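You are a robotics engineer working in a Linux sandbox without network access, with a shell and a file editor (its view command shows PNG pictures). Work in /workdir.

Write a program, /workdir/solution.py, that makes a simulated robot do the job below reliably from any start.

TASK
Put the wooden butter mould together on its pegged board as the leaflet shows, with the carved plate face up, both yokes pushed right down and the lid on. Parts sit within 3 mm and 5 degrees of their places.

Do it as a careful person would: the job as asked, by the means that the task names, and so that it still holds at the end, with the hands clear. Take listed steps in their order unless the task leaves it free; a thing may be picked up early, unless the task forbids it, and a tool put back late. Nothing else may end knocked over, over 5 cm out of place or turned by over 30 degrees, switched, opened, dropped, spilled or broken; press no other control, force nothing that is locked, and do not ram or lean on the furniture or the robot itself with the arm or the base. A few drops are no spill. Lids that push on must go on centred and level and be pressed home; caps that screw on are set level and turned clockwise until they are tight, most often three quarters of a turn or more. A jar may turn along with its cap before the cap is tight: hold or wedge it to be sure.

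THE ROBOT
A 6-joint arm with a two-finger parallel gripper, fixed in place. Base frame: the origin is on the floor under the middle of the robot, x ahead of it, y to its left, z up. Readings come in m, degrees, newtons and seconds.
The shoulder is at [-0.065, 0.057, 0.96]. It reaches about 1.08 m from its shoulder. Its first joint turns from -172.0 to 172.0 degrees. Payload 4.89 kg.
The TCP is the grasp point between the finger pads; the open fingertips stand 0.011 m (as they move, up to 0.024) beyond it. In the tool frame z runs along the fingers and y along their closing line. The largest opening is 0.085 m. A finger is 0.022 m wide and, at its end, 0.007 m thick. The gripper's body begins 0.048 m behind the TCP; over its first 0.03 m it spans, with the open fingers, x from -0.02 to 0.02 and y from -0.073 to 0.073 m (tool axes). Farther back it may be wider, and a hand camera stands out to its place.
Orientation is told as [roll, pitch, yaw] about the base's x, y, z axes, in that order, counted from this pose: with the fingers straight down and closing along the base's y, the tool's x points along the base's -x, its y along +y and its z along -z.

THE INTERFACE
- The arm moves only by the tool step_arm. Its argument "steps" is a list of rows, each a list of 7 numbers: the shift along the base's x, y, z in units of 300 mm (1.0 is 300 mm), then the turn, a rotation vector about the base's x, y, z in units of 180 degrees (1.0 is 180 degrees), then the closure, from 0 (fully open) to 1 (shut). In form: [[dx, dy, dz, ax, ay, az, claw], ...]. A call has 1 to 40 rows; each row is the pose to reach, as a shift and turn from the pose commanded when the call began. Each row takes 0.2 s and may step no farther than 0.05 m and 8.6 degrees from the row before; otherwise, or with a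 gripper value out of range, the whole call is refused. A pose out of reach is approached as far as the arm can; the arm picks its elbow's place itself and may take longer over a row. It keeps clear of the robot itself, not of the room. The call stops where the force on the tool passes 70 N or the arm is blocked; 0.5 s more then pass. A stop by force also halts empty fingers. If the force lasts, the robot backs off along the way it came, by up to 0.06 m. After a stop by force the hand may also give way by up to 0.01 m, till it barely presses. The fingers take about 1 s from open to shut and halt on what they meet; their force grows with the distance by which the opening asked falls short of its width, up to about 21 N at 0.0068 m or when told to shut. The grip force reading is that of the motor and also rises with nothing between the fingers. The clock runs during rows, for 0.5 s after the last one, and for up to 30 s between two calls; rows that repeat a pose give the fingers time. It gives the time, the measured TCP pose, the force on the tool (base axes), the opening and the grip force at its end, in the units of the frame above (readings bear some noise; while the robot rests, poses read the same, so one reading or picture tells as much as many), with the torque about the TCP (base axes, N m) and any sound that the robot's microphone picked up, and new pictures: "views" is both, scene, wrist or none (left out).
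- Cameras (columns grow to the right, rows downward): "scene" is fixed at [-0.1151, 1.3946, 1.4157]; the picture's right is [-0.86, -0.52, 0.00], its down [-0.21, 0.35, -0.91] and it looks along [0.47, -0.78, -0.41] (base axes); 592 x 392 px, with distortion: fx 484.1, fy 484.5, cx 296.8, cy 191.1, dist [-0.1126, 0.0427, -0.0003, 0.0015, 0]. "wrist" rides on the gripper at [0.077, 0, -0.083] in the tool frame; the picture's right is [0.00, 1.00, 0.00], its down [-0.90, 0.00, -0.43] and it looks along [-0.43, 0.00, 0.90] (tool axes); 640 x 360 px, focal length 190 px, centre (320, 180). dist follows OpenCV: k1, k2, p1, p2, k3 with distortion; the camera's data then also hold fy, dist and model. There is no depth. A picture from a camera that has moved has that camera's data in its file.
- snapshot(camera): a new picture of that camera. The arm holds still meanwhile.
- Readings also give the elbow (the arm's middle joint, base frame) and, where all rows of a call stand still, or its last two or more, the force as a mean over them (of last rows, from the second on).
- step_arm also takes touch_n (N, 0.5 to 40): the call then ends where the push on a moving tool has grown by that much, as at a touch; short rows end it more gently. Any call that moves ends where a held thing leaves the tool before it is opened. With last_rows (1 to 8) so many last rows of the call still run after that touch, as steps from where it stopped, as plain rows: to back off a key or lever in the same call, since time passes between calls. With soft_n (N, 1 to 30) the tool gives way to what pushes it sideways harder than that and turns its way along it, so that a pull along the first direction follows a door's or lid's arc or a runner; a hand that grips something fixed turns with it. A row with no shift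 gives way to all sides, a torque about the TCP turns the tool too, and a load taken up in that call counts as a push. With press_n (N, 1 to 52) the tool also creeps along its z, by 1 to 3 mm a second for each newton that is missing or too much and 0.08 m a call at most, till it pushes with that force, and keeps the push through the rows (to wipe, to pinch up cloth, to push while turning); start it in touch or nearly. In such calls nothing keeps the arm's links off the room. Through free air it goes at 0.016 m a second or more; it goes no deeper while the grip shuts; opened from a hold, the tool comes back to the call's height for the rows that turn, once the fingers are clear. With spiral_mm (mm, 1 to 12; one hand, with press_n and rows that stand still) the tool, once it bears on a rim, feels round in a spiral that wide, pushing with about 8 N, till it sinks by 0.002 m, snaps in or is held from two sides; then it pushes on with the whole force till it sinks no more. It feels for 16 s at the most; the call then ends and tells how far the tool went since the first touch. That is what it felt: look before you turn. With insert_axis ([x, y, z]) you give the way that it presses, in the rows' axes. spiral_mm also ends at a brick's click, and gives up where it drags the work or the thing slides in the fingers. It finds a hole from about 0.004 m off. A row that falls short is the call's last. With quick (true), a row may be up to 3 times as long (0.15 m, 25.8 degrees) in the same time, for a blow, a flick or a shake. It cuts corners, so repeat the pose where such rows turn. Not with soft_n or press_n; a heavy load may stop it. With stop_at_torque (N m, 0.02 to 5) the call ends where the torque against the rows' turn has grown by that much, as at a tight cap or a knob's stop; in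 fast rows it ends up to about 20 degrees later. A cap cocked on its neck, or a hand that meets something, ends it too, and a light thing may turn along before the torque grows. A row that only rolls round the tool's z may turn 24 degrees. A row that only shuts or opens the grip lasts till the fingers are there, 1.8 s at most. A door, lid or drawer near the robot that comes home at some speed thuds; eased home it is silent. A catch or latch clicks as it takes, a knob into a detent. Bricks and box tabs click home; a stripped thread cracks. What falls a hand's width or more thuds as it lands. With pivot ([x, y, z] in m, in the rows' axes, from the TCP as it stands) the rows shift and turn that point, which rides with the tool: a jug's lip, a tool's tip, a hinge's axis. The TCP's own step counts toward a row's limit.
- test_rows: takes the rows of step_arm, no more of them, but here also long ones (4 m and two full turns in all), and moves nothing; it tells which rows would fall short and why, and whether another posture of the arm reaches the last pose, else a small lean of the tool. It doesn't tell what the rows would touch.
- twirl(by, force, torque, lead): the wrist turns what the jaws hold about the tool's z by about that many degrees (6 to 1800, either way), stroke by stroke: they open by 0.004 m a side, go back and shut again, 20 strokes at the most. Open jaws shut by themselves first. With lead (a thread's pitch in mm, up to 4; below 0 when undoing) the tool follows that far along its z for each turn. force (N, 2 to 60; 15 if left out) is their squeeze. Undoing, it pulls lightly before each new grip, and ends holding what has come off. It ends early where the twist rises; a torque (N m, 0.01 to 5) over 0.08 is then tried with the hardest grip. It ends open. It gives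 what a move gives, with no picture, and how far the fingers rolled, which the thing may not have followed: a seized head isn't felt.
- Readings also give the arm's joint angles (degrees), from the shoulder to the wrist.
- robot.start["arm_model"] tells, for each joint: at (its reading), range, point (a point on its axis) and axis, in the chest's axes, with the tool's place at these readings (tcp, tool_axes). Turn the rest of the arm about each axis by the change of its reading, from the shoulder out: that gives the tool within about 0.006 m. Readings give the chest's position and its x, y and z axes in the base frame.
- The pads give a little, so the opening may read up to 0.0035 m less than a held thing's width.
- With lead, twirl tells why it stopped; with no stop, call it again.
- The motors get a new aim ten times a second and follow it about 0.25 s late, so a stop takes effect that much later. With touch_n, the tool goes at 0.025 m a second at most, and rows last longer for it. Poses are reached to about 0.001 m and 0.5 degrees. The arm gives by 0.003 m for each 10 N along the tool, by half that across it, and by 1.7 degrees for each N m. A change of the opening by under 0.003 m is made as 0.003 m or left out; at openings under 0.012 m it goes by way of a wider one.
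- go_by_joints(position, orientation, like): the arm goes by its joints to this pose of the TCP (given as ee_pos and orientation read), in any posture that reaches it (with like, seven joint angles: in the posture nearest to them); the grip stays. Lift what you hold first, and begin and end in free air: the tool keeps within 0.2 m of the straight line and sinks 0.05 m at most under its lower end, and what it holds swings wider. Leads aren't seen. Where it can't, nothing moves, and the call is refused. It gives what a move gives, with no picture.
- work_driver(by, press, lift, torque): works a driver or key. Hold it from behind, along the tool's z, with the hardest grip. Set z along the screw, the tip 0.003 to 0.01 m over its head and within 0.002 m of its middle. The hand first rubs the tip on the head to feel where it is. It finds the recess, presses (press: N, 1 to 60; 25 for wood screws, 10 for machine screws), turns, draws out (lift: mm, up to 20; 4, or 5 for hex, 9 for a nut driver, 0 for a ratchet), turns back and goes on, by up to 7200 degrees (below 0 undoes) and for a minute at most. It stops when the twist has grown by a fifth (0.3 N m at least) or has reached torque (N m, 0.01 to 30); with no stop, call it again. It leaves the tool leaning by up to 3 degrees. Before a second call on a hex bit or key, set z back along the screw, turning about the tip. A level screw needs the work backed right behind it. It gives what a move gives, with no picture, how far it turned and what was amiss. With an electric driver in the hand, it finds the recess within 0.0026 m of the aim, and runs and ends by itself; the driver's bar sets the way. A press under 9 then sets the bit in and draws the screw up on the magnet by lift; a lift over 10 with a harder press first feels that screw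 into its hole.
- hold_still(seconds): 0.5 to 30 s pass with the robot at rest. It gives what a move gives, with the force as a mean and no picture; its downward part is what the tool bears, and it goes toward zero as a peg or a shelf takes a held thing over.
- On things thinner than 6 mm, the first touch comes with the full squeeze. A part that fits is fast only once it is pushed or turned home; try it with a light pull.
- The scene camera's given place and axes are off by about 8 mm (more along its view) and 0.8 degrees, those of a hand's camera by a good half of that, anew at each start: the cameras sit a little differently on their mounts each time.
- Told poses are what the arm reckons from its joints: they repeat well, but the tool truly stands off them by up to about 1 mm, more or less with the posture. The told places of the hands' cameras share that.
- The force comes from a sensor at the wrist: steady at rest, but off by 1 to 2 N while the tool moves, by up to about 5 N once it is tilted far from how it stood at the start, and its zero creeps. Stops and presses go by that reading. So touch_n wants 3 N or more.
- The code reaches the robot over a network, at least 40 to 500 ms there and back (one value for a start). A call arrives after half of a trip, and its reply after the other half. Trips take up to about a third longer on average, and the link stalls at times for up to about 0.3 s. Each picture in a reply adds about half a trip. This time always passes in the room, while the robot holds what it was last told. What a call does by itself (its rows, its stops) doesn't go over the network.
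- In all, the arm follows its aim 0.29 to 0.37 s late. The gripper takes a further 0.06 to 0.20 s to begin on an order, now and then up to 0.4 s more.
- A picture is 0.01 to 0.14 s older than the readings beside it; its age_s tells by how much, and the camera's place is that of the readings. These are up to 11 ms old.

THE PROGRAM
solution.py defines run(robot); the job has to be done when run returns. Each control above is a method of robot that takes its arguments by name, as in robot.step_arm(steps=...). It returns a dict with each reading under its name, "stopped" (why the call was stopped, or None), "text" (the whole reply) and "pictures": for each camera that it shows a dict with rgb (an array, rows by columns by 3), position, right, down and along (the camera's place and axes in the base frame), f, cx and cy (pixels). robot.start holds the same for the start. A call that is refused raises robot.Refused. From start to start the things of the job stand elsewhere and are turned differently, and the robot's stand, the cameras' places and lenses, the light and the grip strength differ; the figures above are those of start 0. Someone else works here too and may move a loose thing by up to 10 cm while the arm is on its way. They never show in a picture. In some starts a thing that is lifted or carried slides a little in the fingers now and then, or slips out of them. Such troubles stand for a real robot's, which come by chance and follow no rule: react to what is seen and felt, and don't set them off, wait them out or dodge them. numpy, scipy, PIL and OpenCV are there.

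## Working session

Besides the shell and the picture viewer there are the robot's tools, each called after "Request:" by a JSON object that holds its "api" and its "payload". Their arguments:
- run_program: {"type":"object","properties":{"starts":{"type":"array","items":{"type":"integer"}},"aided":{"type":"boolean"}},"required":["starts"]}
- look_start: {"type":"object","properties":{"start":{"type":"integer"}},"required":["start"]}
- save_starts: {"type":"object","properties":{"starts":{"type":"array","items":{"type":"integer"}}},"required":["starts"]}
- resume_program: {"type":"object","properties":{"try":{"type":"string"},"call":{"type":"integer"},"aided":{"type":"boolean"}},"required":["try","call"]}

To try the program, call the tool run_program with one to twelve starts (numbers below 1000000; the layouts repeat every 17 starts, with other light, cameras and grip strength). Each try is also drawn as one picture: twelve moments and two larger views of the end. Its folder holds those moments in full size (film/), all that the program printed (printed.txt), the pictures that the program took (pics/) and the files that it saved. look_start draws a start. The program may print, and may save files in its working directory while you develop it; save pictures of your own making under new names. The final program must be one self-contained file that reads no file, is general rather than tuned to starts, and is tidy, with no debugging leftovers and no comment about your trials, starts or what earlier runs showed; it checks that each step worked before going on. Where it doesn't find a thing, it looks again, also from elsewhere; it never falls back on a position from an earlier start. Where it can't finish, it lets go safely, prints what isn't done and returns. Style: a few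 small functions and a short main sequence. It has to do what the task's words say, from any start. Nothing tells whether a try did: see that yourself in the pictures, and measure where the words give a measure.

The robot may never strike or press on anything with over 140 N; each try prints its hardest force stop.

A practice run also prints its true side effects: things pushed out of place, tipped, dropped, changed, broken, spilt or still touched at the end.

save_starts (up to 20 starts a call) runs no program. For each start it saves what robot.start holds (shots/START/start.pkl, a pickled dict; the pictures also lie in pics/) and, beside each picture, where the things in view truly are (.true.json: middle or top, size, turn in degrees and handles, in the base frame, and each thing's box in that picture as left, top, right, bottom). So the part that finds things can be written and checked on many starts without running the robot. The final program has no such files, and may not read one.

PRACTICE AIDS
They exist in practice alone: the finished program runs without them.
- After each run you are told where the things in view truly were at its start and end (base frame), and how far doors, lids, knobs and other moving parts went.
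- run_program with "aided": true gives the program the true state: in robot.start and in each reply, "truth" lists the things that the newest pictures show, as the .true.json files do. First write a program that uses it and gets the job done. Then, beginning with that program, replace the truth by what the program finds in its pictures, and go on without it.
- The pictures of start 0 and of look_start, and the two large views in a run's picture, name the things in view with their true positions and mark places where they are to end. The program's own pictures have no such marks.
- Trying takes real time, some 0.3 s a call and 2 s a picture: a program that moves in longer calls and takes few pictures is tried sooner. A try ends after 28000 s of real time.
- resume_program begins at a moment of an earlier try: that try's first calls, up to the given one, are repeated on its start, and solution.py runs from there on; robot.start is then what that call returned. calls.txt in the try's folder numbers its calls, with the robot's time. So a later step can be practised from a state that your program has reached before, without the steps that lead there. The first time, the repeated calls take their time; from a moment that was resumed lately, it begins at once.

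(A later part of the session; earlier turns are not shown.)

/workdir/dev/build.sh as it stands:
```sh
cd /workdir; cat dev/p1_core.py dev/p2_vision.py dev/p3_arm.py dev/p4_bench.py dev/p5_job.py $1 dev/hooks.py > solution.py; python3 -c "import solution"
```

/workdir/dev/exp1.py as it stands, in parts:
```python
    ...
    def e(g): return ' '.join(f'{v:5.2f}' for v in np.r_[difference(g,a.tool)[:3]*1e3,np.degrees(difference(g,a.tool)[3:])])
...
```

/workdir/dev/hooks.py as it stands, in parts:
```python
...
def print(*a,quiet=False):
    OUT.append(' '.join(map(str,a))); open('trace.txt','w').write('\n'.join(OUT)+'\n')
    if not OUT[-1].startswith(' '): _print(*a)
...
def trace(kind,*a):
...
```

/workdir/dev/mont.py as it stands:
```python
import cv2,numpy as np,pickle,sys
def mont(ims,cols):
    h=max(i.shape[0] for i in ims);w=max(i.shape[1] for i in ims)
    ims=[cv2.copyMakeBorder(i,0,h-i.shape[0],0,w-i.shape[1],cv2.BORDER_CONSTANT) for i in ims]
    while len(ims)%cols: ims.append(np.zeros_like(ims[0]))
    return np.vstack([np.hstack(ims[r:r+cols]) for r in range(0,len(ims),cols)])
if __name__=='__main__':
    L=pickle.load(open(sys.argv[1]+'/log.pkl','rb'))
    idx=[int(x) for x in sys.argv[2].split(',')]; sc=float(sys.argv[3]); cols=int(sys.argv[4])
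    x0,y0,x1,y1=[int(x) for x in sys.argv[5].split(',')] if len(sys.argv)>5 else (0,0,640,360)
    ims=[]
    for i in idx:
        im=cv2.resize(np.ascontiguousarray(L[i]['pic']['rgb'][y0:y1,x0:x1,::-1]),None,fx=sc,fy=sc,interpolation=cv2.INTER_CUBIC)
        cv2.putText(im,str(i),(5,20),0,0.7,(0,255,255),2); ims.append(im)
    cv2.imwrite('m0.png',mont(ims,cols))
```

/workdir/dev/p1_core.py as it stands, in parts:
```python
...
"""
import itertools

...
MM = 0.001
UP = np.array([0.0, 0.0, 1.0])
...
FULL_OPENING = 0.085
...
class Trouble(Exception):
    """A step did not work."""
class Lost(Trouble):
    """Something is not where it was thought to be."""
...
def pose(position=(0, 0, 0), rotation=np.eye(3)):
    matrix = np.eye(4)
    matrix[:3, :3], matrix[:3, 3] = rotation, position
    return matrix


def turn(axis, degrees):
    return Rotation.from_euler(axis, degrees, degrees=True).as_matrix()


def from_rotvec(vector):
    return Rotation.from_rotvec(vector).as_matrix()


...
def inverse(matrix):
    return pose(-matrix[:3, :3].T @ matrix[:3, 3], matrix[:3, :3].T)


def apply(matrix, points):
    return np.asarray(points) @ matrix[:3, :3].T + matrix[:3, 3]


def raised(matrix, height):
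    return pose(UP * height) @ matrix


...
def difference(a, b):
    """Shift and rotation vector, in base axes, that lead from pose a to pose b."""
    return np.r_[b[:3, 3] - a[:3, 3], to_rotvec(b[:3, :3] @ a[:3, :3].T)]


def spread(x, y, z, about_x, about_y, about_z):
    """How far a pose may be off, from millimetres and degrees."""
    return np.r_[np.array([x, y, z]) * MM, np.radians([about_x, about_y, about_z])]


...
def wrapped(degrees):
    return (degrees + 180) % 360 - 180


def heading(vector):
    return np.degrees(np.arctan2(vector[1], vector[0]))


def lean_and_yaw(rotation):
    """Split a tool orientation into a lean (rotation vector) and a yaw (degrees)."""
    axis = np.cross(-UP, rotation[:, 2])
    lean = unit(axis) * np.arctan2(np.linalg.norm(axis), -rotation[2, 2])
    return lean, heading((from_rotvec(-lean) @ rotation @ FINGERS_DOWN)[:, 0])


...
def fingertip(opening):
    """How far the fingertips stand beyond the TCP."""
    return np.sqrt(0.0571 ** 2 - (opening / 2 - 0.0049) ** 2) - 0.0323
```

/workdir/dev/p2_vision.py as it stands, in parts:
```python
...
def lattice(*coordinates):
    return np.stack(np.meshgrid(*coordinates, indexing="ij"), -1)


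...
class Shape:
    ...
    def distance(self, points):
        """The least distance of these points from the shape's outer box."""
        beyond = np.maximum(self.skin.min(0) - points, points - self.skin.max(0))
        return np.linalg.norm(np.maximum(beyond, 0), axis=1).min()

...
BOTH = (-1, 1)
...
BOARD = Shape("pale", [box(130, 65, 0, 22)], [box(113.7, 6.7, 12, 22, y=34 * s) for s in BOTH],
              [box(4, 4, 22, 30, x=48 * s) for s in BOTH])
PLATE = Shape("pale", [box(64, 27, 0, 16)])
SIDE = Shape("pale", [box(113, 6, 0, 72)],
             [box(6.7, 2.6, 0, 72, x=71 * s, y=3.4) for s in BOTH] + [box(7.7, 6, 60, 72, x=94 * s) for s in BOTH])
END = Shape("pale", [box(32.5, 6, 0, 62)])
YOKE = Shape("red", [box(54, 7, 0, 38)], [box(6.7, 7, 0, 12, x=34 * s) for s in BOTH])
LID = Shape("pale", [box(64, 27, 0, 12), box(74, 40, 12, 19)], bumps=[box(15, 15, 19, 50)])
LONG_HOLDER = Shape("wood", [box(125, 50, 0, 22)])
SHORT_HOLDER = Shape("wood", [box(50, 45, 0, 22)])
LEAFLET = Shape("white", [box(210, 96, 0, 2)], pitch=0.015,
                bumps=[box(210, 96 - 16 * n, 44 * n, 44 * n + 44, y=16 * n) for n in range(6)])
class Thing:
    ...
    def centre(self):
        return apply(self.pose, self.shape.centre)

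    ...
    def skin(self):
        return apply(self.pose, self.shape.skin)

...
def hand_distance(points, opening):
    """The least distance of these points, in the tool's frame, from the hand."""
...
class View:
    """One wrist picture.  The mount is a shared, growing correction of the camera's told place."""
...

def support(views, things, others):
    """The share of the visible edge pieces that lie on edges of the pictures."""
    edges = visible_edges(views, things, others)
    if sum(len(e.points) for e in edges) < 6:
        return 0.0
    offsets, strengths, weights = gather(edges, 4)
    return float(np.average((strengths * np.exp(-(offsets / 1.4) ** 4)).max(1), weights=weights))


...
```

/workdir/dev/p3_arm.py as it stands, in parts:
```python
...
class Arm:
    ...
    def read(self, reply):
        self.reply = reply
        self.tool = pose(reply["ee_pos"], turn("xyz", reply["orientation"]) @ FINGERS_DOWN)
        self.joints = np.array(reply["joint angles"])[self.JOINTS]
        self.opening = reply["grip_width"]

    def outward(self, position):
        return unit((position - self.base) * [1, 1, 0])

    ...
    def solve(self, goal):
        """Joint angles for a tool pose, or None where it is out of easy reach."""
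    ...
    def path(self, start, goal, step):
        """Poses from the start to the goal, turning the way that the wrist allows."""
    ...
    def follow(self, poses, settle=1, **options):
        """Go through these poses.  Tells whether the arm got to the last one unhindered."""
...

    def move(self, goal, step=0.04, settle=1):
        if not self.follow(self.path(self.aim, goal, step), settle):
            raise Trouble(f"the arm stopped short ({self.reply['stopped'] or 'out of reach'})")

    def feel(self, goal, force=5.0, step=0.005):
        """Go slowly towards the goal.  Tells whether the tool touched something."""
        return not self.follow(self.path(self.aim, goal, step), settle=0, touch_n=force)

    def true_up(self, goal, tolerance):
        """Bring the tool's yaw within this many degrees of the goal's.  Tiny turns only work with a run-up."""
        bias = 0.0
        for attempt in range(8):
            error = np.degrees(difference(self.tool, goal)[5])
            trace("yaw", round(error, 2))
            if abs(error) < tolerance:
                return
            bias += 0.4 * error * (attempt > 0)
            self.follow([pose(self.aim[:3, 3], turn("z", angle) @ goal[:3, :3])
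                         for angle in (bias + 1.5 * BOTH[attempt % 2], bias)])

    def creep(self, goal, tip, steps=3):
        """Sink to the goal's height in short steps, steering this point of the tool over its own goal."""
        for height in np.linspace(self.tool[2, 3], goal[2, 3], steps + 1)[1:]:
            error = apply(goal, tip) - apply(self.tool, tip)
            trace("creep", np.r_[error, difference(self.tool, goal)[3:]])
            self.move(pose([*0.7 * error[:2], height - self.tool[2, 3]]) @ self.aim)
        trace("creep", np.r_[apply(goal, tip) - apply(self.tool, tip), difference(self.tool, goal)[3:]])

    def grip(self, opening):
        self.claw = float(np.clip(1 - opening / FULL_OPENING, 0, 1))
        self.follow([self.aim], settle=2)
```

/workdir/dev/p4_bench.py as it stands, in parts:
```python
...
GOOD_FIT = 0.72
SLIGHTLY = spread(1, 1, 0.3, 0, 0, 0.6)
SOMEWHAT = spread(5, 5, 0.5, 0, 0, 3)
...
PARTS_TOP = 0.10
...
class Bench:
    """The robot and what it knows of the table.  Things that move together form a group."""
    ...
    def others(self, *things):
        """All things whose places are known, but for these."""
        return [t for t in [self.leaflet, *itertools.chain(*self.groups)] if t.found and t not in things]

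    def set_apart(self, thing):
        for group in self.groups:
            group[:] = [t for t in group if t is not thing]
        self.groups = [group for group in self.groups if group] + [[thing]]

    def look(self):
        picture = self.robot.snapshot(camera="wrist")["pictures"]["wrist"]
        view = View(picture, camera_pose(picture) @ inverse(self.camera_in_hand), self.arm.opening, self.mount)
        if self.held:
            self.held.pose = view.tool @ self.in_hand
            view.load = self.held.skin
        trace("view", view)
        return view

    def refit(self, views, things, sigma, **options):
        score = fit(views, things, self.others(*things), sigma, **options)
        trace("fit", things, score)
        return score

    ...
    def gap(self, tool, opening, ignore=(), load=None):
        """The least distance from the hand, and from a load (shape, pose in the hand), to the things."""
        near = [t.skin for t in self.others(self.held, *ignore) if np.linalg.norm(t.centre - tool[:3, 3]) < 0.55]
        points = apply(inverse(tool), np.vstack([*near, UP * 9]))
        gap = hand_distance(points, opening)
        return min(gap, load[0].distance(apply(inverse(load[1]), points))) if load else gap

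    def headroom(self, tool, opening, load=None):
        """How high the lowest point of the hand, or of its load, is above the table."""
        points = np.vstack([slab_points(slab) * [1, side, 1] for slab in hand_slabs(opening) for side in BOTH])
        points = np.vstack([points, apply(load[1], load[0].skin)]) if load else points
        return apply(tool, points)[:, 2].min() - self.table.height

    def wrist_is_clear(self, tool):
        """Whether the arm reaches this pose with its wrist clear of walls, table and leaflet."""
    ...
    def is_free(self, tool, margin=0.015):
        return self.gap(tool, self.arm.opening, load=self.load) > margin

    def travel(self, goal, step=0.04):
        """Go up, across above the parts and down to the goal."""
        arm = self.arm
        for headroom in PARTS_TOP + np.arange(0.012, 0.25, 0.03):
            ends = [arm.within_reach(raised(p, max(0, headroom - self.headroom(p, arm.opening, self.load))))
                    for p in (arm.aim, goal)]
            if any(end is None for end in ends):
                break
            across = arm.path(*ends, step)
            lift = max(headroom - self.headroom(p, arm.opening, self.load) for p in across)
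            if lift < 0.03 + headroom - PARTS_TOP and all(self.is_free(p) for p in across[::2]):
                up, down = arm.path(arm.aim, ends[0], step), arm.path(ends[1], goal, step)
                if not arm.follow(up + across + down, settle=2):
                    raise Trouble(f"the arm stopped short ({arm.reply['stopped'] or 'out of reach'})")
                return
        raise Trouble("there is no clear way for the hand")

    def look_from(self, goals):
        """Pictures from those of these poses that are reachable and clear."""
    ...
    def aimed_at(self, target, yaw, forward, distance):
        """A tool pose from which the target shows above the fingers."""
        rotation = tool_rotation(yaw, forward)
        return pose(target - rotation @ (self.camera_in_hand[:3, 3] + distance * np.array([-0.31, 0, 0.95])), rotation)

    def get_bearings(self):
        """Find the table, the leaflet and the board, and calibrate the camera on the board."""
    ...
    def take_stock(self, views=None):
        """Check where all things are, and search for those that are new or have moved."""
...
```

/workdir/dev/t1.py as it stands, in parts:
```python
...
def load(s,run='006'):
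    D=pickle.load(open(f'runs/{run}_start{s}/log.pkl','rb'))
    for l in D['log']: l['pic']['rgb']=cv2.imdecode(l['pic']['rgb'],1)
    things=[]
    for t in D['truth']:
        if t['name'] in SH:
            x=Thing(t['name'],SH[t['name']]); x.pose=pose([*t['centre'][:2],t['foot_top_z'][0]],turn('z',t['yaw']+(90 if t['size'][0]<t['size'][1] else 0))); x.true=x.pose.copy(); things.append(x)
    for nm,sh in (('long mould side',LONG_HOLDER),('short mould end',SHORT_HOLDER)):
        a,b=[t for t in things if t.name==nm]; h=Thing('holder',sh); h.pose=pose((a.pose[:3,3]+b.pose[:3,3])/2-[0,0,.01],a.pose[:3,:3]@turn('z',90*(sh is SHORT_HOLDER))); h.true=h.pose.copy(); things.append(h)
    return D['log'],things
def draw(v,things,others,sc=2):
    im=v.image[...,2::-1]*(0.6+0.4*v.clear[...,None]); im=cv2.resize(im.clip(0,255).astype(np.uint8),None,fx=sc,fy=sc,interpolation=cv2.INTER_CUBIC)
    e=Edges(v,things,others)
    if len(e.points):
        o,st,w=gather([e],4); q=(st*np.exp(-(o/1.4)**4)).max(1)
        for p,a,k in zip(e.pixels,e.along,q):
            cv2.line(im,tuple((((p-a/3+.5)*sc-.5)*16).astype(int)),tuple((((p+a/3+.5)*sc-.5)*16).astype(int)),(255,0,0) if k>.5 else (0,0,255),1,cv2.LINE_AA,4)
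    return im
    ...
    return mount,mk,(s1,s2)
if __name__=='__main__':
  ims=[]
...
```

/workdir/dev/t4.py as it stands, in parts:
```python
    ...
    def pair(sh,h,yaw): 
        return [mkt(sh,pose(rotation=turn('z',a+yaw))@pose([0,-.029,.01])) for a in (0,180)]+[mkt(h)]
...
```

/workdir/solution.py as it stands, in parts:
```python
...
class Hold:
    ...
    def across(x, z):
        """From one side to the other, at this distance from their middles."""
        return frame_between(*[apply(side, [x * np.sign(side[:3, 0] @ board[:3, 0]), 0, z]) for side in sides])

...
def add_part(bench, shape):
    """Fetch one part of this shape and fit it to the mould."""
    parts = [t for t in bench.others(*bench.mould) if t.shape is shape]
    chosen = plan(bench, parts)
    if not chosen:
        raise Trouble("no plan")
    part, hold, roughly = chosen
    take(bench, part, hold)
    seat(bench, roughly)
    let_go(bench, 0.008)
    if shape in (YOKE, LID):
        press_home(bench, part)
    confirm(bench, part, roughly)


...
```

```bash
cd /workdir; cat runs/010_start0/trace.txt
```

```text
 y still
  0.0 -0.40 -0.10 -0.10 -0.04 -0.14 -0.00 [ 31.   20.4  98.1 118.6  90.1   1. ]
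  0.3 -0.40 -0.10 -0.10 -0.04 -0.14 -0.00 [ 31.   20.4  98.1 118.6  90.1   1. ]
  0.6 -0.40 -0.10 -0.10 -0.04 -0.14 -0.00 [ 31.   20.4  98.1 118.6  90.1   1. ]
  0.9 -0.10  1.50  0.10 -0.04 -0.14 -0.00 [ 31.1  20.5  97.9 118.5  90.1   1.1]
  1.2 -0.10  1.40  0.10 -0.04 -0.14 -0.00 [ 31.1  20.5  97.9 118.5  90.1   1.1]
  1.5 -0.10  1.50  0.10 -0.04 -0.14 -0.00 [ 31.1  20.5  97.9 118.5  90.1   1.1]
  1.8 -0.10  1.40  0.10 -0.04 -0.14 -0.00 [ 31.1  20.5  97.9 118.5  90.1   1.1]
  2.1 -0.60  2.10 -0.30 -0.04 -0.14 -0.00 [ 31.2  20.5  97.8 118.5  90.1   1.2]
  2.4 -0.60  2.10 -0.30 -0.04 -0.14 -0.00 [ 31.2  20.5  97.8 118.5  90.1   1.2]
  2.7 -0.60  2.10 -0.30 -0.04 -0.14 -0.00 [ 31.2  20.5  97.8 118.5  90.1   1.2]
  3.0  0.20  2.60 -0.20 -0.04 -0.14 -0.00 [ 31.2  20.7  97.7 118.4  90.1   1.2]
  3.0  0.20  2.60 -0.20 -0.04 -0.14 -0.00 [ 31.2  20.6  97.7 118.4  90.1   1.2]
  2.7  0.20  2.60 -0.20 -0.04 -0.14 -0.00 [ 31.2  20.6  97.7 118.4  90.1   1.2]
  2.4  0.20  2.60 -0.20 -0.04 -0.14 -0.00 [ 31.2  20.6  97.7 118.4  90.1   1.2]
  2.1 -0.60  2.40 -0.20 -0.04 -0.14 -0.00 [ 31.2  20.5  97.8 118.5  90.1   1.2]
  1.8 -0.10  1.10 -0.20 -0.04 -0.14 -0.00 [ 31.1  20.5  97.9 118.5  90.1   1.1]
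  1.5 -0.10  1.20 -0.20 -0.04 -0.14 -0.00 [ 31.1  20.5  97.9 118.5  90.1   1.1]
  1.2 -0.10  1.20 -0.20 -0.04 -0.14 -0.00 [ 31.1  20.5  97.9 118.5  90.1   1.1]
  0.9 -0.10  1.20 -0.20 -0.04 -0.14 -0.00 [ 31.1  20.5  97.9 118.5  90.1   1.1]
  0.6  0.30  0.40 -0.10 -0.04 -0.14 -0.00 [ 31.   20.5  97.9 118.5  90.1   1. ]
  0.3 -0.50  0.10 -0.10 -0.04 -0.14 -0.00 [ 31.   20.4  98.1 118.6  90.1   1. ]
  0.0 -0.40  0.10 -0.10 -0.04 -0.14 -0.00 [ 31.   20.4  98.1 118.5  90.1   1. ]
 y with z
  0.0 -0.40  0.10 -0.10 -0.04 -0.14 -0.00
  0.3 -0.40  0.00 -0.20 -0.04 -0.14 -0.00
  0.6  0.40  0.50  0.00 -0.04 -0.14 -0.00
  0.9 -0.10  1.30 -0.10 -0.04 -0.14 -0.00
  1.2 -0.20  1.30  0.00 -0.04 -0.14 -0.00
  1.5 -0.40  1.40  0.00 -0.04 -0.14 -0.00
  1.8 -0.10  1.30 -0.10 -0.04 -0.14 -0.00
  2.1 -0.80  2.20 -0.30 -0.04 -0.14 -0.00
  2.4 -0.60  2.10 -0.10 -0.04 -0.14 -0.00
  2.7  0.10  2.80 -0.30 -0.04 -0.14 -0.00
  3.0  0.10  2.80 -0.10 -0.04 -0.14 -0.00
  3.0 -0.10  2.60 -0.20 -0.04 -0.14 -0.00
  2.7 -0.10  2.50 -0.10 -0.04 -0.14 -0.00
  2.4  0.00  2.70 -0.20 -0.04 -0.14 -0.00
  2.1 -1.00  2.00 -0.20 -0.04 -0.14 -0.00
  1.8 -0.40  1.20 -0.20 -0.04 -0.14 -0.00
  1.5 -0.40  1.40 -0.10 -0.04 -0.14 -0.00
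  1.2 -0.20  1.20 -0.10 -0.04 -0.14 -0.00
  0.9  0.00  0.50 -0.20 -0.04 -0.14 -0.00
  0.6  0.00  0.40 -0.20 -0.04 -0.14 -0.00
  0.3 -0.10  0.70  0.10 -0.04 -0.14 -0.00
  0.0 -0.40 -0.50  0.00 -0.04 -0.14 -0.00
 y runup
  0.0 -0.50 -0.20  0.00 -0.04 -0.14 -0.00
  0.2 -0.40  0.30  0.10 -0.04 -0.14 -0.00
  0.4 -0.40  0.50  0.10 -0.04 -0.14 -0.00
  0.6 -0.50  0.60  0.10 -0.04 -0.14 -0.00
  0.8 -0.40  0.80  0.10 -0.04 -0.14 -0.00
  1.0 -0.20  0.90  0.00 -0.04 -0.14 -0.00
  1.2 -0.20  1.10  0.10 -0.04 -0.14 -0.00
  1.4 -0.20  1.40  0.10 -0.04 -0.14 -0.00
  1.6 -0.40  1.50  0.00 -0.04 -0.14 -0.00
  1.8 -0.40  1.30  0.00 -0.04 -0.14 -0.00
  2.0 -0.30  1.80  0.10 -0.04 -0.14 -0.00
 big runup
  0 -0.60 -0.20  0.30 -0.04 -0.14 -0.00
  0 -0.40  0.00 -0.10 -0.04 -0.14 -0.00
  0 -0.10 -0.50 -0.10 -0.04 -0.14 -0.10
  0 -0.80 -0.10  0.10 -0.04 -0.14 -0.00
  0 -0.30 -0.20  0.10 -0.04 -0.14 -0.00
  0 -0.30  0.20  0.00 -0.04 -0.14 -0.00
 roll
  0.0 -0.30  0.20 -0.20 -0.04 -0.14 -0.00
  0.15 -0.30  0.20 -0.20 -0.04 -0.14 -0.00
  0.3 -0.20  0.20 -0.10  0.40  0.11  0.00
  0.45 -0.20  0.20 -0.20  0.40  0.11  0.00
  0.6 -0.20  0.20 -0.20  0.40  0.11  0.00
  0.75 -0.20  0.20 -0.10  0.40  0.11  0.00
  0.9  0.30 -0.10  0.10  0.94 -0.03  0.00
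  1.05  0.30 -0.10  0.10  0.94 -0.03  0.00
  1.2  0.20 -0.10  0.10  0.94 -0.03  0.00
 pivot
   0.30 -0.10  0.10  0.94 -0.03  0.00
  -0.30  0.90 -0.10  0.94 -0.03  0.00
  -0.30  0.80 -0.10  0.94 -0.03  0.00
  -0.30  0.80 -0.10  0.94 -0.03  0.00
  -0.30  0.90 -0.10  0.94 -0.03  0.00
  -0.30  0.80 -0.10  0.94 -0.03  0.00
  -0.30  0.80 -0.10  0.94 -0.03  0.00
   0.20  2.30 -0.10  0.94 -0.03  0.00
 soft
   0.00  2.00 -2.00  0.94 -0.03  0.00
  -0.30  2.10 -3.90  0.94 -0.03  0.00
  -0.20  2.30 -6.00  0.94 -0.03  0.00
  -0.10  2.20 -8.30  0.94 -0.03  0.00
  -0.10  2.20 -10.00  0.94 -0.03  0.00
  -0.10  2.10 -12.00  0.94 -0.03  0.00
  -0.60  3.20 -14.20  0.94 -0.03  0.00
  -0.40  3.00 -16.20  0.94 -0.03  0.00
 touch
  -0.60  3.40 -14.20  0.94 -0.03  0.00
   0.30  3.70 -11.90  0.94 -0.03  0.00
   0.30  3.80 -10.20  0.94 -0.03  0.00
   0.40  3.70 -8.10  0.94 -0.03  0.00
   0.40  3.70 -6.10  0.94 -0.03  0.00
  -0.20  4.70 -4.00  0.94 -0.03  0.00
  -0.30  4.50 -2.00  0.94 -0.03  0.00
  -0.30  4.60  0.00  0.94 -0.03  0.00
calls 95 pictures 0 robot time 140.6 cpu 0
```

```bash
cd /workdir; cat > dev/show.py <<'E'
import sys,pickle,glob;sys.path.insert(0,'dev')
from t1 import *
SHAPES=[BOARD,PLATE,SIDE,END,YOKE,LID,LONG_HOLDER,SHORT_HOLDER,LEAFLET]
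def logof(run): return pickle.load(open(glob.glob(f'runs/{run}*')[0]+'/log.pkl','rb'))
def frame(L,i,after=True):
    l=L[i]; p=dict(l['pic']); p['rgb']=cv2.imdecode(p['rgb'],1)
    v=View(p,l['tool'],l['opening'],(l['mount'] if not np.allclose(l['mount'],np.eye(4)) else L[-1]['mount']).copy())
    T=[Thing(n,SHAPES[k],P.copy()) for n,k,P,h in l['things']]; fitted=[]
    for t,x in zip(T,l['things']): t.held=x[3]
    for ts,q in l['fits'] if after else []:
        for n,k,P in ts:
            c=[t for t in T if t.name==n]
            if not c: t=Thing(n,SHAPES[k],P); t.held=False; T.append(t)
            else: t=min(c,key=lambda t:np.linalg.norm(t.pose[:3,3]-P[:3,3]))
            t.pose=P
            if t not in fitted: fitted.append(t)
    return v,T,fitted
if __name__=='__main__':
    L=logof(sys.argv[1]); sc=float(sys.argv[3]); ims=[]
    x0,y0,x1,y1=[int(int(x)*sc) for x in (sys.argv[5] if len(sys.argv)>5 else '0,0,640,360').split(',')]
    for i in map(int,sys.argv[2].split(',')):
        v,T,F=frame(L,i); F=F or [t for t in T if t.name!='leaflet']
        im=(draw(v,F,[t for t in T if t not in F],sc) if F else cv2.resize(v.image[...,2::-1].astype(np.uint8),None,fx=sc,fy=sc))[y0:y1,x0:x1].copy(); cv2.putText(im,str(i),(5,20),0,0.7,(0,255,255),2); ims.append(im)
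    cv2.imwrite('m0.png',mont(ims,int(sys.argv[4])))
E
python3 dev/show.py 009 23,28,29,33,34,18 1.7 3 180,0,460,290
```

```text
(no output)
```

View /workdir/m0.png

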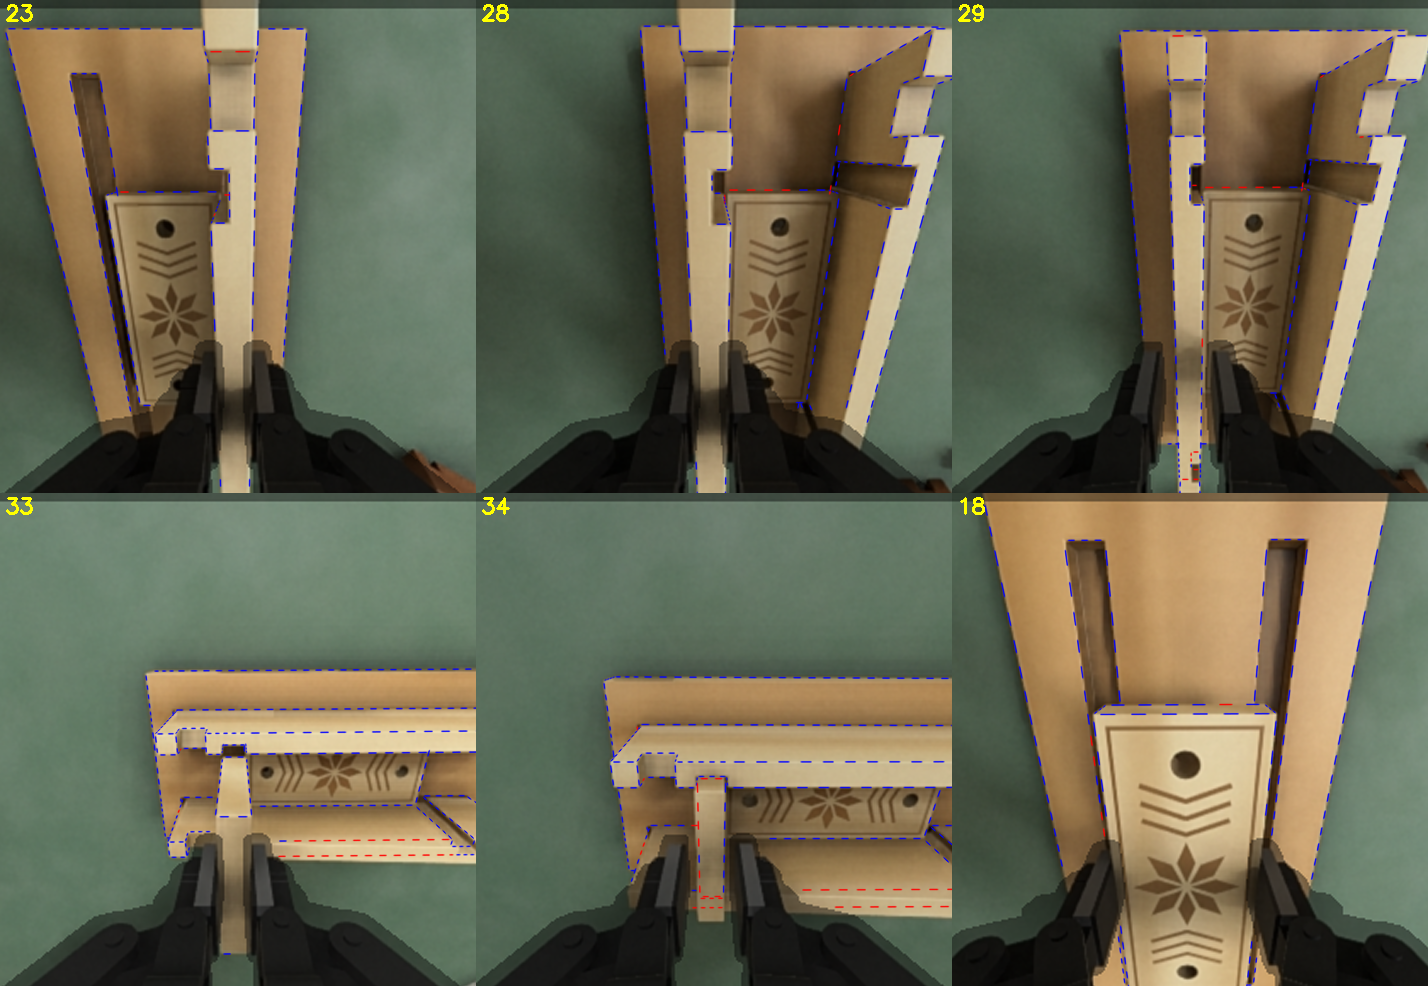

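```bash
cd /workdir; python3 - <<'E'
s=open('dev/p3_arm.py').read()
i=s.index("    def creep("); j=s.index("    def grip(")
s=s[:i]+'''    def land(self, goal, tip, run_up):
        """Bring this point of the tool exactly over its goal.  Tiny shifts only work with a run-up."""
        aim = pose(goal[:3, 3], self.aim[:3, :3])
        for attempt in range(7):
            error = (apply(goal, tip) - apply(self.tool, tip)) * [1, 1, 0]
            trace("creep", np.r_[error, difference(self.tool, goal)[3:]])
            if attempt and np.linalg.norm(error) < (0.2 + 0.03 * attempt) * MM:
                return
            aim = pose(error * (0, 0.9, 0.6)[min(attempt, 2)]) @ aim
            if not self.follow([pose(run_up) @ aim, aim]):
                raise Trouble("the arm stopped short")

'''+s[j:]
open('dev/p3_arm.py','w').write(s)

s=open('dev/p2_vision.py').read()
s=s.replace('''def support(views, things, others):''','''def support(views, things, others, unseen=0.0):''')
s=s.replace('''    if sum(len(e.points) for e in edges) < 6:
        return 0.0''','''    if sum(len(e.points) for e in edges) < 10:
        return unseen''')
open('dev/p2_vision.py','w').write(s)

s=open('dev/p4_bench.py').read()
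s=s.replace('''            lift = max(headroom - self.headroom(p, arm.opening, self.load) for p in across)
            if lift < 0.03 + headroom - PARTS_TOP and all(self.is_free(p) for p in across[::2]):
                up, down = arm.path(arm.aim, ends[0], step), arm.path(ends[1], goal, step)
                if not arm.follow(up + across + down, settle=2):
                    raise Trouble(f"the arm stopped short ({arm.reply['stopped'] or 'out of reach'})")
                return
''','''            if all(self.headroom(p, arm.opening, self.load) > PARTS_TOP and self.is_free(p) for p in across[::2]):
                return arm.go(arm.path(arm.aim, ends[0], step) + across + arm.path(ends[1], goal, step), settle=2)
''')
s=s.replace("            view.load = self.held.skin\n","")
open('dev/p4_bench.py','w').write(s)
s=open('dev/p3_arm.py').read()
s=s.replace('''    def move(self, goal, step=0.04, settle=1):
        if not self.follow(self.path(self.aim, goal, step), settle):
            raise Trouble(f"the arm stopped short ({self.reply['stopped'] or 'out of reach'})")
''','''    def go(self, poses, settle=1):
        if not self.follow(poses, settle):
            raise Trouble(f"the arm stopped short ({self.reply['stopped'] or 'out of reach'})")

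    def move(self, goal, step=0.04, settle=1):
        self.go(self.path(self.aim, goal, step), settle)
''')
s=s.replace('''            if not self.follow([pose(run_up) @ aim, aim]):
                raise Trouble("the arm stopped short")
''','''            self.go([pose(run_up) @ aim, aim])
''')
s=s.replace('''            self.follow([pose(self.aim[:3, 3], turn("z", angle) @ goal[:3, :3])
                         for angle''','''            self.go([pose(self.aim[:3, 3], turn("z", angle) @ goal[:3, :3])
                     for angle''')
s=s.replace('''        return not self.follow(self.path(self.aim, goal, step), settle=0, touch_n=force)
''','''        touched = not self.follow(self.path(self.aim, goal, step), settle=0, touch_n=force)
        if touched and "as was asked" not in (self.reply["stopped"] or ""):
            raise Trouble(f"the arm stopped short ({self.reply['stopped'] or 'out of reach'})")
        return touched
''')
open('dev/p3_arm.py','w').write(s)
E
cat > dev/p5_job.py <<'E'


# ---------------------------------------------------------------- taking hold

# The width that is gripped, and the height of the fingertips on the part.
GRIPS = {PLATE: (0.054, 0.004), SIDE: (0.012, 0.047), END: (0.012, 0.042), YOKE: (0.014, 0.026), LID: (0.030, 0.030)}


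class Hold:
    """A way to grip a part: the tool's pose in the part's frame, and the openings."""

    def __init__(self, tips, approach, closing, width):
        axes = np.array([np.cross(closing, approach), closing, approach], float).T
        self.pose = pose(tips - fingertip(width) * axes[:, 2], axes)
        self.width, self.open = width, min(width + 0.024, FULL_OPENING)


def upright_holds(part):
    width, height = GRIPS[part.shape]
    return [Hold(UP * height, -UP, [0, side, 0], width) for side in BOTH]


def backed_off(tool, distance):
    return tool @ pose([0, 0, -distance])


def is_workable(bench, part, tool, width, opening):
    """Whether the hand can come to this pose and grip the part there without touching anything else."""
    way = [backed_off(tool, distance) for distance in (0, 0.03, 0.06)]
    return (bench.headroom(tool, width) > 1.5 * MM and all(bench.wrist_is_clear(p) for p in way[::2])
            and all(bench.gap(p, opening, [part]) > 1.5 * MM for p in way))


def sight(bench, things, sigma):
    """Take a picture and fit the things to it."""
    view = bench.look()
    if bench.refit([view], things, sigma) < GOOD_FIT:
        raise Lost(f"the {things[0].name} is not where it was")
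    return view


def grasp(bench, part, hold):
    """Come to the part, watching that it stays where it is, and shut the fingers on it."""
    arm = bench.arm
    arm.grip(hold.open)
    bench.travel(backed_off(part.pose @ hold.pose, 0.06))
    sight(bench, [part], SOMEWHAT)
    goal = part.pose @ hold.pose
    arm.move(backed_off(goal, 0.045), settle=0)
    if arm.feel(goal, 4):
        raise Lost(f"the fingers met something on the way to the {part.name}")
    sight(bench, [part], SOMEWHAT / 2)
    if np.abs(difference(goal, part.pose @ hold.pose) / spread(4, 4, 4, 3, 3, 3)).max() > 1:
        raise Lost(f"the {part.name} has shifted")
    arm.move(part.pose @ hold.pose, settle=0)
    bench.set_apart(part)
    part.handled = True
    arm.grip(0)


def take(bench, part, hold):
    """Grip the part and lift it a little."""
    arm = bench.arm
    grasp(bench, part, hold)
    if abs(arm.opening - hold.width) > 0.004:
        arm.grip(hold.open)
        raise Lost(f"the fingers missed the {part.name}")
    # The pads centre the part between them and lay its flat faces along theirs.
    meant = inverse(hold.pose)
    slip = difference(meant, inverse(arm.tool) @ part.pose) * [1, 0, 1, 0, 1, part.shape is LID]
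    bench.held, bench.in_hand = part, pose(meant[:3, 3] + slip[:3], from_rotvec(slip[3:]) @ meant[:3, :3])
    arm.move(raised(arm.aim, 0.016), step=0.008, settle=0)
    arm.move(backed_off(arm.aim, 0.02), step=0.015, settle=0)


def gauge_held(bench, view):
    """Measure how the part lies in the hand: as it was gripped, unless it has clearly slid."""
    part, twist = bench.held, 2 if bench.held.shape is LID else 0.3
    pads = view.tool @ pose([0, 0, fingertip(view.opening) - 0.008])
    steady = bench.refit([view], [part], spread(0.8, 0.7, 0.2, 0.05, 0.08, twist), frame=pads)
    as_gripped = part.pose
    slid = bench.refit([view], [part], spread(5, 0.5, 5, 0.1, 5, 2 * twist), frame=pads)
    change = difference(as_gripped, part.pose)
    trace("slid", round(slid - steady, 2), np.round(change / spread(1, 1, 1, 1, 1, 1), 1))
    if slid < steady + 0.03 or np.abs(change / spread(1.5, 1.5, 1.5, 1.2, 1.2, 1.2)).max() < 1:
        part.pose = as_gripped
    if max(steady, slid) < GOOD_FIT:
        raise Trouble(f"the {part.name} lies oddly in the hand")
    bench.in_hand = inverse(view.tool) @ part.pose
    trace("in hand", bench.in_hand)


def let_go(bench, margin):
    arm = bench.arm
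    bench.held.pose = arm.tool @ bench.in_hand
    bench.held = None
    arm.grip(arm.opening + margin)
    arm.move(backed_off(arm.aim, 0.045), step=0.012, settle=0)


# ---------------------------------------------------------------- setting parts up

def resting(shape, up, spot=np.zeros(3), yaw=0.0):
    """The pose of a shape that stands on this spot with this one of its axes pointing up."""
    edge = np.eye(3)[int(abs(up[0]) > 0.5)]
    rotation = turn("z", yaw) @ np.array([edge, np.cross(up, edge), up])
    return pose(spot - rotation @ shape.centre + UP * (shape.centre @ up - (shape.skin @ up).min()), rotation)


def upward_axis(place):
    """The axis of a part, with its sign, that points most nearly up."""
    index = np.abs(place[2, :3]).argmax()
    return np.eye(3)[index] * np.sign(place[2, index])


def leaning_holds(shape, up, closing, leans, skews=(0,)):
    """Holds that lean about the closing line, those with much pad near the part's middle first."""
    along, rated = np.cross(closing, up), []
    length, height, width = np.abs([along, up, closing]) @ shape.size
    pad = lattice(np.linspace(-0.009, 0.009, 5), [0], -np.arange(0.002, 0.03, 0.004)).reshape(-1, 3)
    for lean, skew, side in itertools.product(np.radians(leans), skews, BOTH):
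        swing = from_rotvec(up * np.radians(skew))
        approach, lowest = swing @ (-np.cos(lean) * up - np.sin(lean) * along), 0.003 + 0.011 * abs(np.sin(lean))
        for x, z in itertools.product(np.linspace(-0.4, 0.4, 9) * length, np.linspace(lowest, max(lowest, 0.9 * height), 7)):
            hold = Hold(shape.centre + x * along + (z - height / 2) * up, approach, side * swing @ closing, width)
            contact = (apply(hold.pose, pad + UP * fingertip(width)) - shape.centre) @ np.array([along, up]).T
            contact = contact[(np.abs(contact) < [length / 2, height / 2]).all(1)]
            if len(contact) > 2:
                lever = np.linalg.norm(contact.mean(0))
                rated.append(((lever + 0.025) / min(len(contact), 20) ** 0.5 * (1 + abs(skew) / 10), hold))
    holds = [hold for _, hold in sorted(rated, key=lambda pair: pair[0])]
    return (h for h in holds if hand_distance(apply(inverse(h.pose), shape.skin), h.open) > 2 * MM)


def free_place(bench, part, up, in_hand, width):
    """A clear place within easy reach where the hand can stand the part with this axis up, or None."""
    table = bench.table
    if bench.headroom(resting(part.shape, up, table.middle) @ inverse(in_hand), width) < 3 * MM:
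        return None
    spots = apply(table.pose, lattice(*[np.arange(0.14 - h, h - 0.14, 0.04) for h in table.half], [0]).reshape(-1, 3))
    things = np.vstack([t.skin[::11] for t in bench.others(part)])
    room = np.linalg.norm(spots[:, None, :2] - things[:, :2], axis=2).min(1)
    stretch = np.abs(np.linalg.norm((spots - bench.arm.base)[:, :2], axis=1) - 0.58)
    for spot in spots[np.argsort(stretch - 3 * np.minimum(room, 0.17))[:12]]:
        for yaw in heading(bench.arm.outward(spot)) + np.array([0, 180, 90, -90, 45, -45, 135, -135]):
            place = resting(part.shape, up, spot, yaw)
            tool = place @ inverse(in_hand)
            if (is_workable(bench, part, tool, width, FULL_OPENING)
                    and bench.gap(tool, width, [part], (part.shape, in_hand)) > 0.04):
                return place
    return None


def set_down(bench, up):
    """Stand the held part on a clear place of the table."""
    arm = bench.arm
    place = free_place(bench, bench.held, up, bench.in_hand, arm.opening)
    if place is None:
        raise Trouble(f"there is no room to put the {bench.held.name} down")
    bench.travel(raised(place @ inverse(bench.in_hand), 0.03), step=0.025)
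    with contextlib.suppress(Trouble):
        gauge_held(bench, bench.look())
    goal = place @ inverse(bench.in_hand)
    arm.move(raised(goal, 0.025))
    arm.feel(raised(goal, -0.012), 3.5, step=0.003)
    part = bench.held
    let_go(bench, 0.016)
    part.pose = place


def quarter_turns(part):
    """The closing line, and the axes to bring up, for a quarter turn towards upright."""
    up, (x, y, z) = upward_axis(part.pose), np.eye(3)
    if up[1]:
        return (x, [z]) if part.shape.size[0] < 0.075 else (z, [x, -x])
    return y, ([x, -x] if up[2] < 0 else [z])


def rearrange(bench, part):
    """Carry the part to a clear place, turning it a quarter towards upright if it has fallen over."""
    up, (closing, new_ups) = upward_axis(part.pose), quarter_turns(part)
    for new_up in new_ups:
        way = np.cross(closing, up) @ new_up
        leans = way * np.array([45, 35, 55]) if way else np.array([0, 15, -15, 30, -30, 45, -45])
        for hold in itertools.islice(leaning_holds(part.shape, up, closing, leans), 400):
            if (is_workable(bench, part, part.pose @ hold.pose, hold.width, hold.open)
                    and free_place(bench, part, new_up, inverse(hold.pose), hold.width) is not None):
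                take(bench, part, hold)
                set_down(bench, new_up)
                return True
    return False


def draw_closer(bench, part):
    """Pinch a part that is hard to get at, askew if need be, and slide it along a free lane."""
    arm, up = bench.arm, upward_axis(part.pose)
    obstacles = np.vstack([t.skin for t in bench.others(part)])
    ways = [turn("z", angle) @ -arm.outward(part.centre) for angle in (0, 20, -20, 40, -40, 60, -60, 90, -90)]
    lanes = [way * length for length in (0.12, 0.08, 0.05) for way in ways
             if all(part.shape.distance(apply(inverse(pose(t * length * way) @ part.pose), obstacles)) > 0.02 * t
                    for t in (0.25, 0.5, 0.75, 1))]
    for hold in leaning_holds(part.shape, up, quarter_turns(part)[0], (0, 35, -35, 50, -50), (0, 12, -12, 22, -22)):
        hold.open = FULL_OPENING
        tool = part.pose @ hold.pose
        if arm.solve(tool) is not None and is_workable(bench, part, tool, hold.width, hold.open):
            for lane in lanes:
                if all(is_workable(bench, part, pose(t * lane) @ tool, hold.width, hold.open) for t in (0.5, 1)):
                    grasp(bench, part, hold)
                    arm.feel(pose(lane + 2 * MM * UP) @ arm.aim, 10)
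                    arm.grip(FULL_OPENING)
                    arm.move(backed_off(arm.aim, 0.06), step=0.015)
                    part.found = False
                    return
    raise Trouble(f"the hand cannot get at the {part.name}")


# ---------------------------------------------------------------- fitting parts in

# A part's place on the board: its turn, its distance from the middle and its height,
# and how far above this place it first meets the mould.
PLACES = {PLATE: (0, 0, 0.022, 0.008), SIDE: (0, 0.034, 0.012, 0.010), END: (90, 0.071, 0.022, 0.062),
          YOKE: (90, 0.094, 0.060, 0.024), LID: (0, 0, 0.072, 0.012)}
ORDER = (PLATE, SIDE, SIDE, END, END, YOKE, YOKE, LID)


def places(shape):
    yaw, offset, height, _ = PLACES[shape]
    return [pose(rotation=turn("z", yaw + flip)) @ pose([0, -offset, height], turn("z", spin))
            for flip in (0, 180)[:1 + bool(offset)] for spin in (0, 180)[:1 + shape.symmetric]]


def free_places(bench, shape):
    taken = [apply(inverse(bench.mould[0].pose), t.pose[:3, 3]) for t in bench.mould if t.shape is shape]
    return [p for p in places(shape) if all(np.linalg.norm(p[:3, 3] - spot) > 0.02 for spot in taken)]


def exact_place(bench, shape, place):
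    """The place in the base frame, allowing for the play of the parts that are already in."""
    board = bench.mould[0].pose
    sides, ends = [[inverse(board) @ t.pose for t in bench.mould if t.shape is s] for s in (SIDE, END)]
    if shape in (PLATE, SIDE):
        return board @ place
    stations = (-0.071, 0.071) if shape is LID else (place[0, 3],)
    crossings = np.array([[apply(side, [x * side[0, 0], 0, 0]) for side in sides] for x in stations])
    a, b = crossings.mean(1) if shape is LID else crossings[0]
    x, y, _ = (a + b) / 2
    x = np.mean([end[0, 3] for end in ends]) if shape is LID else x
    return board @ pose([x, y, place[2, 3]], turn("z", heading((b - a) * np.sign((b - a) @ place[:3, 0]))))


def wrist_roll(bench, part, tool, width, opening):
    """How far the wrist is rolled at this pose; without end where the hand cannot work there."""
    return abs(bench.arm.solve(tool)[5]) if is_workable(bench, part, tool, width, opening) else np.inf


def best_place(bench, part, in_hand, width):
    """The wrist's roll at the free place that it serves most easily, and that place."""
    board = bench.mould[0].pose
    return min(((wrist_roll(bench, part, board @ p @ inverse(in_hand), width, width + 0.002), p)
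                for p in free_places(bench, part.shape)), key=lambda pair: pair[0])


def fetch(bench, shape):
    """Take up a part of this shape, or else make one ready to be taken up."""
    parts = [t for t in bench.others(*bench.mould) if t.shape is shape]
    if not parts:
        raise Lost(f"no further {NAMES[shape]} is in sight")
    options = [(wrist_roll(bench, part, part.pose @ hold.pose, hold.width, hold.open)
                + best_place(bench, part, inverse(hold.pose), hold.width)[0], part, hold)
               for part in parts if part.pose[2, 2] > 0.9 for hold in upright_holds(part)]
    options = [option for option in options if np.isfinite(option[0])]
    if options:
        take(bench, *min(options, key=lambda option: option[0])[1:])
    elif not any(rearrange(bench, part) for part in parts):
        draw_closer(bench, parts[0])
        bench.take_stock()


def measure_goal(bench, place, sigma):
    """Look at the mould and the held part together.  Gives the tool's pose that seats the part."""
    gauge_held(bench, sight(bench, bench.mould, sigma))
    return exact_place(bench, bench.held.shape, place) @ inverse(bench.in_hand)


def lower_into_place(bench, goal, entry):
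    """Line the part up just above the rim and feel it down, with a wiggle where it catches.
    Gives how far it stays above its place."""
    arm, place = bench.arm, goal @ bench.in_hand
    along, out = place[:3, 0], place[:3, 1]
    out = out * (1 if out @ (place[:3, 3] - bench.mould[0].centre) > 0 else -1)
    run_up = 0.003 * (along + out + UP)
    arm.true_up(goal, np.degrees(0.45 * MM / bench.held.shape.size[0]))
    arm.move(pose(run_up + UP * (entry + 0.004), np.eye(3)) @ pose(goal[:3, 3], arm.aim[:3, :3]), step=0.01, settle=0)
    arm.land(raised(goal, entry + 0.003), bench.in_hand[:3, 3], run_up)
    centred = arm.aim
    for x, y in ((0, 0), (0, 1), (1, 0), (-1, 0), (0, -1), (2, 1), (-2, 1), (0, 2), (0, -2)):
        if x or y:
            arm.move(pose(1.1 * MM * (x * along + y * out) + UP * (arm.aim[2, 3] - centred[2, 3] + MM)) @ centred)
        arm.feel(raised(arm.aim, goal[2, 3] - arm.tool[2, 3] - 0.004), 4, step=0.0022)
        short = arm.tool[2, 3] - goal[2, 3]
        trace("short", short)
        if short < 0.0018:
            break
    return short


def seat(bench):
    """Bring the held part to its place and put it in."""
    arm, part = bench.arm, bench.held
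    roll, place = best_place(bench, part, bench.in_hand, arm.opening)
    if not np.isfinite(roll):
        raise Trouble(f"the hand cannot bring the {part.name} to its place")
    entry = PLACES[part.shape][3]
    bench.travel(raised(bench.mould[0].pose @ place @ inverse(bench.in_hand), entry + 0.04), step=0.03)
    goal = measure_goal(bench, place, SOMEWHAT)
    for _ in range(2):
        arm.move(raised(goal, entry + 0.022), step=0.012, settle=2)
        goal = measure_goal(bench, place, SLIGHTLY * 2)
        if lower_into_place(bench, goal, entry) < min(entry - 0.004, 0.008):
            let_go(bench, 0.008)
            part.pose = exact_place(bench, part.shape, place)
            bench.groups.remove([part])
            bench.mould.append(part)
            return
        arm.move(raised(arm.aim, goal[2, 3] + entry + 0.02 - arm.tool[2, 3]), step=0.008)
    raise Trouble(f"the {part.name} does not go in")


def press_home(bench, part):
    """Push on the part's top with shut fingers."""
    arm = bench.arm
    goal = pose(apply(part.pose, UP * part.shape.skin[:, 2].max()) + UP * fingertip(0), arm.aim[:3, :3])
    arm.grip(0)
    arm.move(raised(goal, 0.012))
    arm.feel(raised(goal, -0.02), force=30, step=0.003)
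    trace("pressed", arm.tool[2, 3] - goal[2, 3])
    arm.move(raised(goal, 0.03), step=0.015, settle=0)


def sits_right(bench, views, part):
    """Measure a part on the mould, and tell whether it is in its place."""
    board = bench.mould[0].pose
    if support(views, [part], bench.others(part), unseen=-1) < 0:
        return True
    place = min((board @ p for p in places(part.shape)), key=lambda p: np.linalg.norm(difference(p, part.pose)))
    score = bench.refit(views, [part], spread(1, 1, 3, 1.5, 1.5, 0.7))
    off = np.abs(difference(place @ pose(part.shape.centre), part.pose @ pose(part.shape.centre)))
    trace("off", difference(np.eye(4), inverse(place) @ part.pose))
    if score < 0.65 or (off / spread(2.5, 2.5, 2, 3, 3, 3)).max() > 1:
        return False
    part.pose = pose([*part.centre[:2], place[2, 3]], turn("z", heading(part.pose[:3, 0])))
    bench.refit(views, [part], spread(0.5, 0.5, 0.2, 0, 0, 0.3))
    return True


def inspect(bench):
    """Look at the mould along and across.  Parts that do not sit right no longer count to it."""
    arm, board = bench.arm, bench.mould[0]
    arm.grip(FULL_OPENING)
    facing, yaw = heading(arm.outward(board.centre)) - 12, lean_and_yaw(arm.aim[:3, :3])[1]
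    first = facing - (facing - heading(board.pose[:3, 0])) % 90
    middle = apply(board.pose, [0, 0, 0.6 * max(t.skin[:, 2].max() - board.pose[2, 3] for t in bench.mould)])
    views = bench.look_from(bench.aimed_at(middle, angle, 15, 0.2)
                            for angle in sorted((first, first + 90), key=lambda a: abs(wrapped(a - yaw))))
    bench.refit(views, bench.mould, SOMEWHAT / 2)
    if bench.refit(views, [board], SLIGHTLY) < GOOD_FIT:
        raise Lost("the board is not where it was")
    wrong = [part for part in bench.mould[:0:-1] if not sits_right(bench, views, part)]
    for part in wrong:
        bench.set_apart(part)
    if wrong:
        raise Lost(f"the {wrong[0].name} does not sit right")


# ---------------------------------------------------------------- the job

def missing(bench):
    """The shapes still to go in, in the leaflet's order."""
    shapes = list(ORDER)
    for part in bench.mould[1:]:
        shapes.remove(part.shape)
    return shapes


def next_step(bench):
    if not bench.held:
        fetch(bench, missing(bench)[0])
    if bench.held:
        part = bench.held
        seat(bench)
        if part.shape in (YOKE, LID):
            press_home(bench, part)
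        inspect(bench)


def recover(bench, trouble):
    """Get clear, find everything again, and free the hand for a fresh grip unless only the mould has moved."""
    arm = bench.arm
    if bench.held and arm.opening < 0.006:
        bench.held.found, bench.held = False, None
    arm.follow(arm.path(arm.aim, backed_off(arm.aim, 0.05), 0.012))
    if not bench.held:
        arm.grip(FULL_OPENING)
    bench.take_stock()
    if bench.held and not isinstance(trouble, Lost):
        set_down(bench, UP)


def run(robot):
    bench = Bench(robot)
    trace("bench", bench)
    bench.take_stock(bench.get_bearings())
    trouble = None
    for _ in range(30):
        try:
            if trouble:
                recover(bench, trouble)
            trouble = None
            if not missing(bench):
                break
            next_step(bench)
        except Trouble as error:
            print(f"Setback: {error}.")
            trouble = error
    print("missing", len(missing(bench)))
    bench.arm.move(raised(bench.arm.aim, 0.06))
E
python3 - <<'E'
s=open('/workdir/dev/p1_core.py').read()
s=s.replace("import itertools","import contextlib\nimport itertools")
open('/workdir/dev/p1_core.py','w').write(s)
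s=open('/workdir/dev/p5_job.py').read()
s=s.replace("""    parts = [t for t in bench.others(*bench.mould) if t.shape is shape]
    if not parts:
        raise Lost(f"no further {NAMES[shape]} is in sight")""","""    parts = [t for t in bench.others(*bench.mould) if t.shape is shape]
    if not parts:
        raise Lost("the next part is not in sight")""")
s=s.replace("for _ in range(30):","for _ in range(16):")
open('/workdir/dev/p5_job.py','w').write(s)
E
sh dev/build.sh
```

```text
(no output)
```

Request:
{"api": "run_program", "payload": {"starts": [0]}}

```text
start 0: the program ran to its end; ended at 540 s after 263 calls; force stops 0; side effects: none; picture: runs/011_start0/film.png
truly, at the start (base frame, m): mould board middle [0.48, 0.317, 0.755], turned 48.0 degrees; carved plate middle [0.816, -0.12, 0.748], turned -146.0 degrees; long mould side middle [0.697, 0.573, 0.786], turned -104.0 degrees; short mould end middle [0.748, 0.17, 0.781], turned -116.0 degrees; locking yoke middle [0.435, 0.602, 0.759], turned -166.0 degrees; long mould side middle [0.753, 0.559, 0.786], turned 76.0 degrees; short mould end middle [0.723, 0.118, 0.781], turned -116.0 degrees; locking yoke middle [0.521, 0.543, 0.759], turned -132.0 degrees; mould lid middle [0.556, -0.007, 0.765], turned 3.0 degrees
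truly, at the end (base frame, m): mould board middle [0.481, 0.317, 0.755], turned 48.0 degrees; long mould side middle [0.456, 0.34, 0.788], turned -132.0 degrees; short mould end middle [0.529, 0.37, 0.793], turned -132.0 degrees; locking yoke middle [0.419, 0.248, 0.819], turned 48.0 degrees; long mould side middle [0.507, 0.294, 0.788], turned 48.0 degrees; locking yoke middle [0.545, 0.387, 0.819], turned -132.0 degrees; mould lid middle [0.482, 0.317, 0.837], turned 48.0 degrees; short draining holder middle [0.735, 0.144, 0.751], turned -116.0 degrees; long draining holder middle [0.725, 0.566, 0.751], turned -104.0 degrees
missing 0
calls 263 pictures 63 robot time 539.8 cpu 26
```

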